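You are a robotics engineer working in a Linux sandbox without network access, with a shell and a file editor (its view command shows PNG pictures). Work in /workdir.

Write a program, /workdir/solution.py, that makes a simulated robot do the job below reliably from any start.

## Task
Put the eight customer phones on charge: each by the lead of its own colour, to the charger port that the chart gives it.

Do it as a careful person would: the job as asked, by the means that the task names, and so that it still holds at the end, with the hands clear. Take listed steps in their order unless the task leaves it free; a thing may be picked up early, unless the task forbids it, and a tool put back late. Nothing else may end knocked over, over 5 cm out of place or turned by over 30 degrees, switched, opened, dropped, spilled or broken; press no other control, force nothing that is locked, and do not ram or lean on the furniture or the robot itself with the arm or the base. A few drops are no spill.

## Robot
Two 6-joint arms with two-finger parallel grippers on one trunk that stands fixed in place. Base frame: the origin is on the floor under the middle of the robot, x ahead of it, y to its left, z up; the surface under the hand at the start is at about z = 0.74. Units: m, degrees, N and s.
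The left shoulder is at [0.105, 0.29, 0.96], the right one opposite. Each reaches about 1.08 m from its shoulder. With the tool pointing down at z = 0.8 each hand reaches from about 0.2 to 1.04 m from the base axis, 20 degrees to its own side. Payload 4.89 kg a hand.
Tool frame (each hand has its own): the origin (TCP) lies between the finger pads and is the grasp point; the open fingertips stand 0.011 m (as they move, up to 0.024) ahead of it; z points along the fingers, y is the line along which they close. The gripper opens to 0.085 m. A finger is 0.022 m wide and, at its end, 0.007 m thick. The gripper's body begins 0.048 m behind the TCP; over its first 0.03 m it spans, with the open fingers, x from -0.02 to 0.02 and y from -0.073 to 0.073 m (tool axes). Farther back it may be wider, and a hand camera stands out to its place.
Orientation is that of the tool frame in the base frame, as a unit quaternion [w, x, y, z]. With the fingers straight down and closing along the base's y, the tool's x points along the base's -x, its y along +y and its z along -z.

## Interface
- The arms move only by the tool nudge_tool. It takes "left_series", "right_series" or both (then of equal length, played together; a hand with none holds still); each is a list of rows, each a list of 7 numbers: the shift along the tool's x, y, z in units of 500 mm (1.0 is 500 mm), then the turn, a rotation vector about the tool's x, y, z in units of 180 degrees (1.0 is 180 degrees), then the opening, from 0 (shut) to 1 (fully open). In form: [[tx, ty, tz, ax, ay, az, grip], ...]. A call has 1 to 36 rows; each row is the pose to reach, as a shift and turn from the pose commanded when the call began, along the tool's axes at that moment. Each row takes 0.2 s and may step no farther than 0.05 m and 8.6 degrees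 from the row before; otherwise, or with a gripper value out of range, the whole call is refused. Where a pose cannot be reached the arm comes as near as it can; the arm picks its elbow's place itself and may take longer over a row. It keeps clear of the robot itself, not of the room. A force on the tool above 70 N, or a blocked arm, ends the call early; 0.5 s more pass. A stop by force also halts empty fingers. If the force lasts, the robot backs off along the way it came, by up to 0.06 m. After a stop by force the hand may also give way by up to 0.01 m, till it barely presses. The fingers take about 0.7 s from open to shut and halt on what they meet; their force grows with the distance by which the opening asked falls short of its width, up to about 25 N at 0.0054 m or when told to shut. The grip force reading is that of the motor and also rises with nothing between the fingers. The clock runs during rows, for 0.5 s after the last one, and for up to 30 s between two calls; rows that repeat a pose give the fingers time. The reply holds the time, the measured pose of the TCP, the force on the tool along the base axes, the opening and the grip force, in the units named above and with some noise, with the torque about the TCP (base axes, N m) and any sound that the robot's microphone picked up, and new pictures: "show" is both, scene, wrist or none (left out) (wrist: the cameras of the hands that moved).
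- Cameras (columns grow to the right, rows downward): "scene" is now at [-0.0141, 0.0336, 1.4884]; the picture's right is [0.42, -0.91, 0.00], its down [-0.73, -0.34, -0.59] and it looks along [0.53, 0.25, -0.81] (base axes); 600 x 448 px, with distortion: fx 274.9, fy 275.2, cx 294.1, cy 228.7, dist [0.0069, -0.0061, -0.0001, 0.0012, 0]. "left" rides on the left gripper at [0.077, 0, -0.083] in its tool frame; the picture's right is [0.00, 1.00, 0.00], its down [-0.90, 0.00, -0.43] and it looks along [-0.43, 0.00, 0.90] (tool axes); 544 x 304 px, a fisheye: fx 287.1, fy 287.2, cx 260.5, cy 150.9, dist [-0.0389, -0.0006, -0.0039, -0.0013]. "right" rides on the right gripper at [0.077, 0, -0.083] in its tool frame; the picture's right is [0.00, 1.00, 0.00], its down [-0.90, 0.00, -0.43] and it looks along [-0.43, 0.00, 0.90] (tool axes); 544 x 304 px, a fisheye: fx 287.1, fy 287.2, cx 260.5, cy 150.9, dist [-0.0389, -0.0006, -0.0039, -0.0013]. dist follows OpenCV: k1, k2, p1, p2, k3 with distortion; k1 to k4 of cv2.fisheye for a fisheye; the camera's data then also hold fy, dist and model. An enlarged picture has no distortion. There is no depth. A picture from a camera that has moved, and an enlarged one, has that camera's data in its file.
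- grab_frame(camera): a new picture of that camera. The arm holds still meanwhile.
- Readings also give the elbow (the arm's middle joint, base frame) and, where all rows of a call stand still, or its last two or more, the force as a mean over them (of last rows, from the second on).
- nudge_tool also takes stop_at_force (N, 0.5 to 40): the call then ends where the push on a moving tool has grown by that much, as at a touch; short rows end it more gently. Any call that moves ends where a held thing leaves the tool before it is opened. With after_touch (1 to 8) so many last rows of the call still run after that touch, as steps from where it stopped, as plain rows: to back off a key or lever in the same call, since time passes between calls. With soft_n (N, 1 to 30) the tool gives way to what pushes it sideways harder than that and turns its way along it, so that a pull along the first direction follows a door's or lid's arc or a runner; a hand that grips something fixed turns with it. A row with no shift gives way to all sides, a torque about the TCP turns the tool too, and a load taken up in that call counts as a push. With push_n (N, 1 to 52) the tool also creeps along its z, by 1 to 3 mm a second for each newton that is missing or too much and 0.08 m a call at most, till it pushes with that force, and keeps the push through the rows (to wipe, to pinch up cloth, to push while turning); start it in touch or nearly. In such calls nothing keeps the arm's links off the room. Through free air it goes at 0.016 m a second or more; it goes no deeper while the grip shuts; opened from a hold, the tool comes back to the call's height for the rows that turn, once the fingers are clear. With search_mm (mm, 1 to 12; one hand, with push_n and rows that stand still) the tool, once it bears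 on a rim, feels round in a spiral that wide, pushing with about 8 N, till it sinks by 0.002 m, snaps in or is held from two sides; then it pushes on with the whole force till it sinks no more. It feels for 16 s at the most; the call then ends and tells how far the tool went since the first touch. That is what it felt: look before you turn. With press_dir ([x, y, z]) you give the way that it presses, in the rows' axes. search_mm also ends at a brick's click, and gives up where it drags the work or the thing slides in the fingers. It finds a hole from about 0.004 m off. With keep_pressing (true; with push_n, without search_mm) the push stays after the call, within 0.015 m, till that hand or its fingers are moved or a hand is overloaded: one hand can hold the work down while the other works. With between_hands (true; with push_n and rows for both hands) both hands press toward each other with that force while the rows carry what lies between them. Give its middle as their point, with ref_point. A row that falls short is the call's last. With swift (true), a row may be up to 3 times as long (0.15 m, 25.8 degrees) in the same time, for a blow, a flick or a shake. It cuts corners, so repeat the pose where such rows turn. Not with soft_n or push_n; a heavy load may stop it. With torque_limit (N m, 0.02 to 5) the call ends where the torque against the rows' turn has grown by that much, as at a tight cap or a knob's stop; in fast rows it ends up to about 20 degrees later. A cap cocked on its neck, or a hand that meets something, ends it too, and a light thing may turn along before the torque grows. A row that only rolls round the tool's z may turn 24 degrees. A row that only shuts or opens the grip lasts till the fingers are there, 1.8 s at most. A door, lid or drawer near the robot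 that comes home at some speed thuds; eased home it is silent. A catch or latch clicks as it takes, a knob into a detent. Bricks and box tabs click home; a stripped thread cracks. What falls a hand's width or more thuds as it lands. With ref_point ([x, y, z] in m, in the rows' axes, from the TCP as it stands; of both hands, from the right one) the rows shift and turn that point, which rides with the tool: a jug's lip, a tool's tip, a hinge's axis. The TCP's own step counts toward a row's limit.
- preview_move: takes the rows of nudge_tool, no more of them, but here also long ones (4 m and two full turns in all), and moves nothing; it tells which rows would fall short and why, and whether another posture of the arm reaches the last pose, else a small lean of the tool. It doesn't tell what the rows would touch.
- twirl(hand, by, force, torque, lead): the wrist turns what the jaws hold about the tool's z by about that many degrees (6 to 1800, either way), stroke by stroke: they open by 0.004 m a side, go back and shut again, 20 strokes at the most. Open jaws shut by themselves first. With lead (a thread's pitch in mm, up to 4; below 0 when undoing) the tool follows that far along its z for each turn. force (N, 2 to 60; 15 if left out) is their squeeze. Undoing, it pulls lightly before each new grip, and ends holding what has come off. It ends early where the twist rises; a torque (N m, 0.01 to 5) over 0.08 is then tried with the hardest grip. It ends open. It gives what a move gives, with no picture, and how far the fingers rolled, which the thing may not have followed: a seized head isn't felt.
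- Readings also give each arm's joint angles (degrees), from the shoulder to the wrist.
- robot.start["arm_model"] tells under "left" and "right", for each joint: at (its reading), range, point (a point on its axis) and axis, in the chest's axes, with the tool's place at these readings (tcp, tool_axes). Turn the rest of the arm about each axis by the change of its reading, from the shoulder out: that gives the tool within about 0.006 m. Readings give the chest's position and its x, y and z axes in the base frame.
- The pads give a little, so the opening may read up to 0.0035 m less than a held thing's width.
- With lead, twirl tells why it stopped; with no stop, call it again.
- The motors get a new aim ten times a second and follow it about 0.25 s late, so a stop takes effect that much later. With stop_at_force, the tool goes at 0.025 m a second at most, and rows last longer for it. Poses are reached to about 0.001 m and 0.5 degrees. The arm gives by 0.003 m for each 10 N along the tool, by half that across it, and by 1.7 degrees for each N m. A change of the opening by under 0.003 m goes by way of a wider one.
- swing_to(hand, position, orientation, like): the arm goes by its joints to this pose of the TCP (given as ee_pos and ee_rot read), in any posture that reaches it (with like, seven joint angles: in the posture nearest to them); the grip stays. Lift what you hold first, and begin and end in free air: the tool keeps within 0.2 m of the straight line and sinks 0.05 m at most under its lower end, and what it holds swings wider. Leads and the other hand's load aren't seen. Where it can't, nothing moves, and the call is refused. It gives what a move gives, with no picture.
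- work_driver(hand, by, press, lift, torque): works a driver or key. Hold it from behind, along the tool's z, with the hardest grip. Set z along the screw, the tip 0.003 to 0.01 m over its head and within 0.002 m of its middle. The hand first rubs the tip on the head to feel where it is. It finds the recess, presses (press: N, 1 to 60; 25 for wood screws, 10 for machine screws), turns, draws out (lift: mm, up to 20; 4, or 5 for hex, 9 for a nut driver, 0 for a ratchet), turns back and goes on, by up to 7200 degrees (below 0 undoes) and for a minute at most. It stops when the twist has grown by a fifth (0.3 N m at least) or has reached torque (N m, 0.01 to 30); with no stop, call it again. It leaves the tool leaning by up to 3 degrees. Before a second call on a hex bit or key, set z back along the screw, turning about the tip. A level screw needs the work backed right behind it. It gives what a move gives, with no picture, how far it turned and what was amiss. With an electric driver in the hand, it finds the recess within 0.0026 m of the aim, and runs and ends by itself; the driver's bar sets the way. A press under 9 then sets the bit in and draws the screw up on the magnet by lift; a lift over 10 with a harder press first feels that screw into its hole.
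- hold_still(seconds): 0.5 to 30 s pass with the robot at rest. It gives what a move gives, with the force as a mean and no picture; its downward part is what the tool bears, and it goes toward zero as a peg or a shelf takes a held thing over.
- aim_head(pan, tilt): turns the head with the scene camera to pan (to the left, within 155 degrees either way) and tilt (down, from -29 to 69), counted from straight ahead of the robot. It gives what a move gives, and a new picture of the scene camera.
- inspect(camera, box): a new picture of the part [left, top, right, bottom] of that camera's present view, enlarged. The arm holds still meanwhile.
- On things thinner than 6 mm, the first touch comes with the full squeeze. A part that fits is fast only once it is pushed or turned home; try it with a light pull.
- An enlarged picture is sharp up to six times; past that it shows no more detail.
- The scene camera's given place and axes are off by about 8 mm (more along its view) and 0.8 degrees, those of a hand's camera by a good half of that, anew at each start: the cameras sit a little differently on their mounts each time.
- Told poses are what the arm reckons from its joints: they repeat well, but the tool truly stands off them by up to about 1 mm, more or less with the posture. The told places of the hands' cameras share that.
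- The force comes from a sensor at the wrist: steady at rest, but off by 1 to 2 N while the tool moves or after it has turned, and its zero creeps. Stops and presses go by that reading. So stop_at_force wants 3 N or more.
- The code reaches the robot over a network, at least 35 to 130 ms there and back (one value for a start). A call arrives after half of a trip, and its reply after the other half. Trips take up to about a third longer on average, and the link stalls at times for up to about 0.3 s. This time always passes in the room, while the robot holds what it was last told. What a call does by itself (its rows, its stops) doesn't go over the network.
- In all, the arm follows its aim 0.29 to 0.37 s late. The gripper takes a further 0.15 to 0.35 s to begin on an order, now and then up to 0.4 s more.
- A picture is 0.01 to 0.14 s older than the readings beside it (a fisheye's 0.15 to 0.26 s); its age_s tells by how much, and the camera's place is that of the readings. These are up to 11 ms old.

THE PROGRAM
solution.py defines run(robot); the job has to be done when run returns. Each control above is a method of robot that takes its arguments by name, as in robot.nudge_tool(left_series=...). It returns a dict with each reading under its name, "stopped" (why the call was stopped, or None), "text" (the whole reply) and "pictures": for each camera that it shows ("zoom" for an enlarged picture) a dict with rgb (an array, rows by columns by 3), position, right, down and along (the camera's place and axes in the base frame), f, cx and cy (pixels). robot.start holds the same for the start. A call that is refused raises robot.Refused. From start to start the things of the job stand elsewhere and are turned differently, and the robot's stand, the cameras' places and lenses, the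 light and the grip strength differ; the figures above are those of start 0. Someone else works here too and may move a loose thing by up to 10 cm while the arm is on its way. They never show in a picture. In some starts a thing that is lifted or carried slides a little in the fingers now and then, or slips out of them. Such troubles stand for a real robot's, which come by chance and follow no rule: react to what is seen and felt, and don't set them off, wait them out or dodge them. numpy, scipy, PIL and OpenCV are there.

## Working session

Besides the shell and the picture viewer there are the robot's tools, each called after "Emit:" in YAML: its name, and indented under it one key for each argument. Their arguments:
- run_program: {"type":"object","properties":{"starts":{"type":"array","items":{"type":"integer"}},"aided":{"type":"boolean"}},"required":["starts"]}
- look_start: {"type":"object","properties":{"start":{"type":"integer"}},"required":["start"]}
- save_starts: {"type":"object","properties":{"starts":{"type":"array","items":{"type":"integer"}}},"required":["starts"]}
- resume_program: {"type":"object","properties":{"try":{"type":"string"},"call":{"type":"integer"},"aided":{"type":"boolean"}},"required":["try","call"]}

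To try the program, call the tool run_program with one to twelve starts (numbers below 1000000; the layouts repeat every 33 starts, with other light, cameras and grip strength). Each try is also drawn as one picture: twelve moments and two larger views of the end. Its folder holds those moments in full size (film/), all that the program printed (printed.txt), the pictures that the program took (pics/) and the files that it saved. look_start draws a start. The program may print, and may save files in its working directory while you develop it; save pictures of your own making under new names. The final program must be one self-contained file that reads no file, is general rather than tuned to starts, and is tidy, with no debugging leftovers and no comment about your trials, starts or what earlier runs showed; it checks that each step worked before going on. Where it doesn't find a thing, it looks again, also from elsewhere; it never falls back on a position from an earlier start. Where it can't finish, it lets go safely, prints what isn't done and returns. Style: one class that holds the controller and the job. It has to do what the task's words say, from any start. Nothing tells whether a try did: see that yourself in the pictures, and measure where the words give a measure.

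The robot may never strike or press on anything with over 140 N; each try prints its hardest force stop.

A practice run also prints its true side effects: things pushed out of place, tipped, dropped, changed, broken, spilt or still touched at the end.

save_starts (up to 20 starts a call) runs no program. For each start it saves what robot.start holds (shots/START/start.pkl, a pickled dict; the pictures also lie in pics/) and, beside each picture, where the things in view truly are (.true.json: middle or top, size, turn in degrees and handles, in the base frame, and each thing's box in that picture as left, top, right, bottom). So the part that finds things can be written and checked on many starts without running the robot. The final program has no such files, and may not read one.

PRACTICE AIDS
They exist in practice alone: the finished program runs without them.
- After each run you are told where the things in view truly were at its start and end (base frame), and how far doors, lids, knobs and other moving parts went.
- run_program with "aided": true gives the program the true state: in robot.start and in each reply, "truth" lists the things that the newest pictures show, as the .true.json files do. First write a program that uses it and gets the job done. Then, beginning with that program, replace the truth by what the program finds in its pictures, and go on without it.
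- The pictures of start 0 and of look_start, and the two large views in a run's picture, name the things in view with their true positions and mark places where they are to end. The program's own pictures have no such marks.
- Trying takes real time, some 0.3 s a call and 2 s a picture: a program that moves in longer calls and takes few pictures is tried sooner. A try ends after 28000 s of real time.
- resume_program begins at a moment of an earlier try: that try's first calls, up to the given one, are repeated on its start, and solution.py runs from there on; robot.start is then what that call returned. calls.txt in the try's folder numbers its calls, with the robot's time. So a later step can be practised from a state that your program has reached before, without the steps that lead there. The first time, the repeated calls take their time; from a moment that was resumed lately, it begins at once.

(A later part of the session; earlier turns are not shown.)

View /workdir/tmp/a.png

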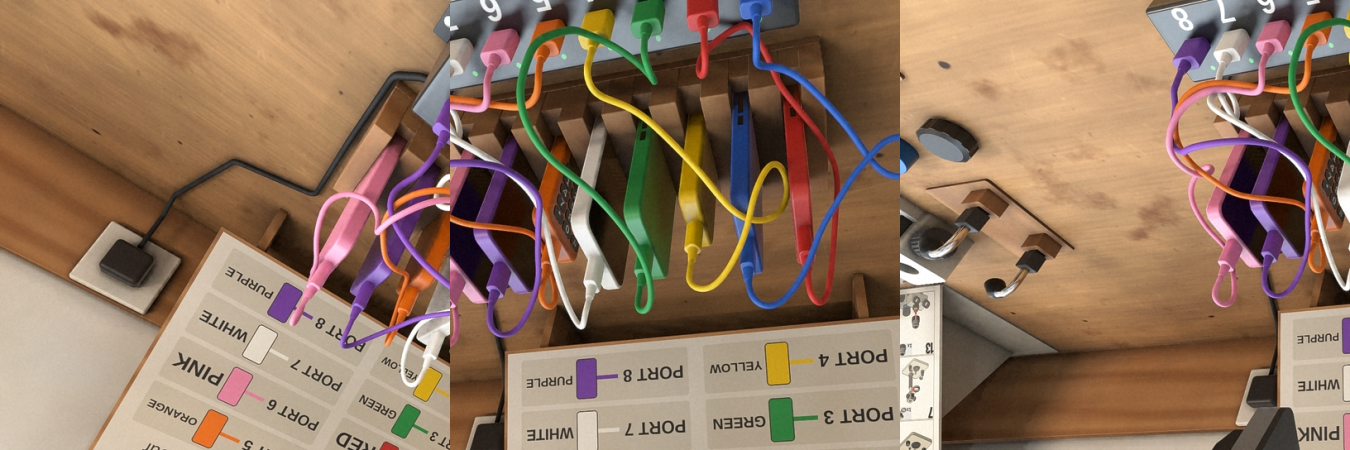

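View /workdir/runs/034_start432/film.png

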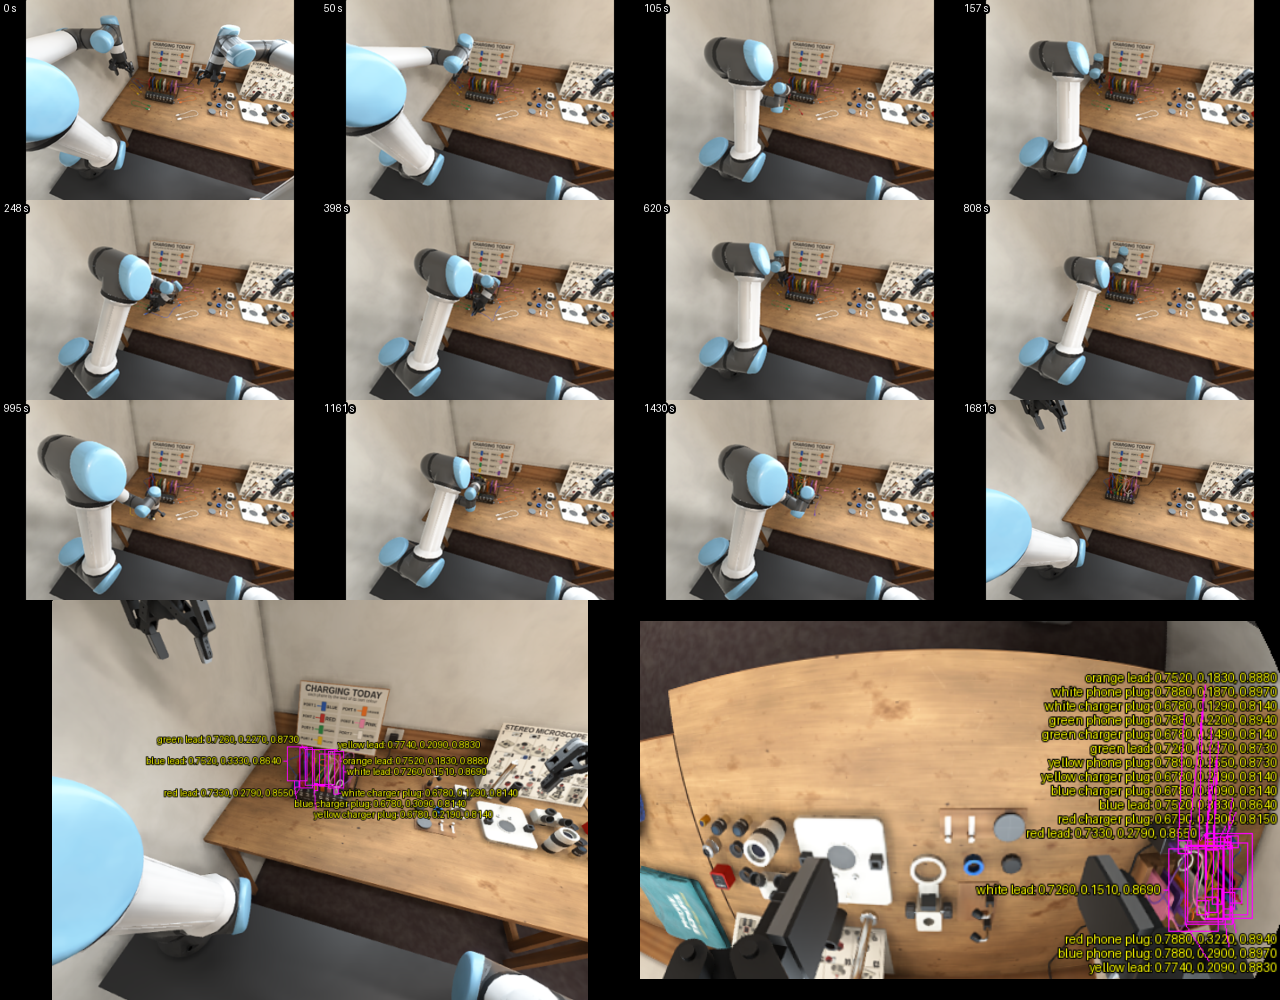

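```bash
cd /workdir; cmp solution.py runs/034_start443/solution.py && echo identical; grep -n -i -E "debug|trial|truth|pickle|open\(|imwrite|todo" solution.py; grep -c "^class " solution.py
```

```text
identical
1
```

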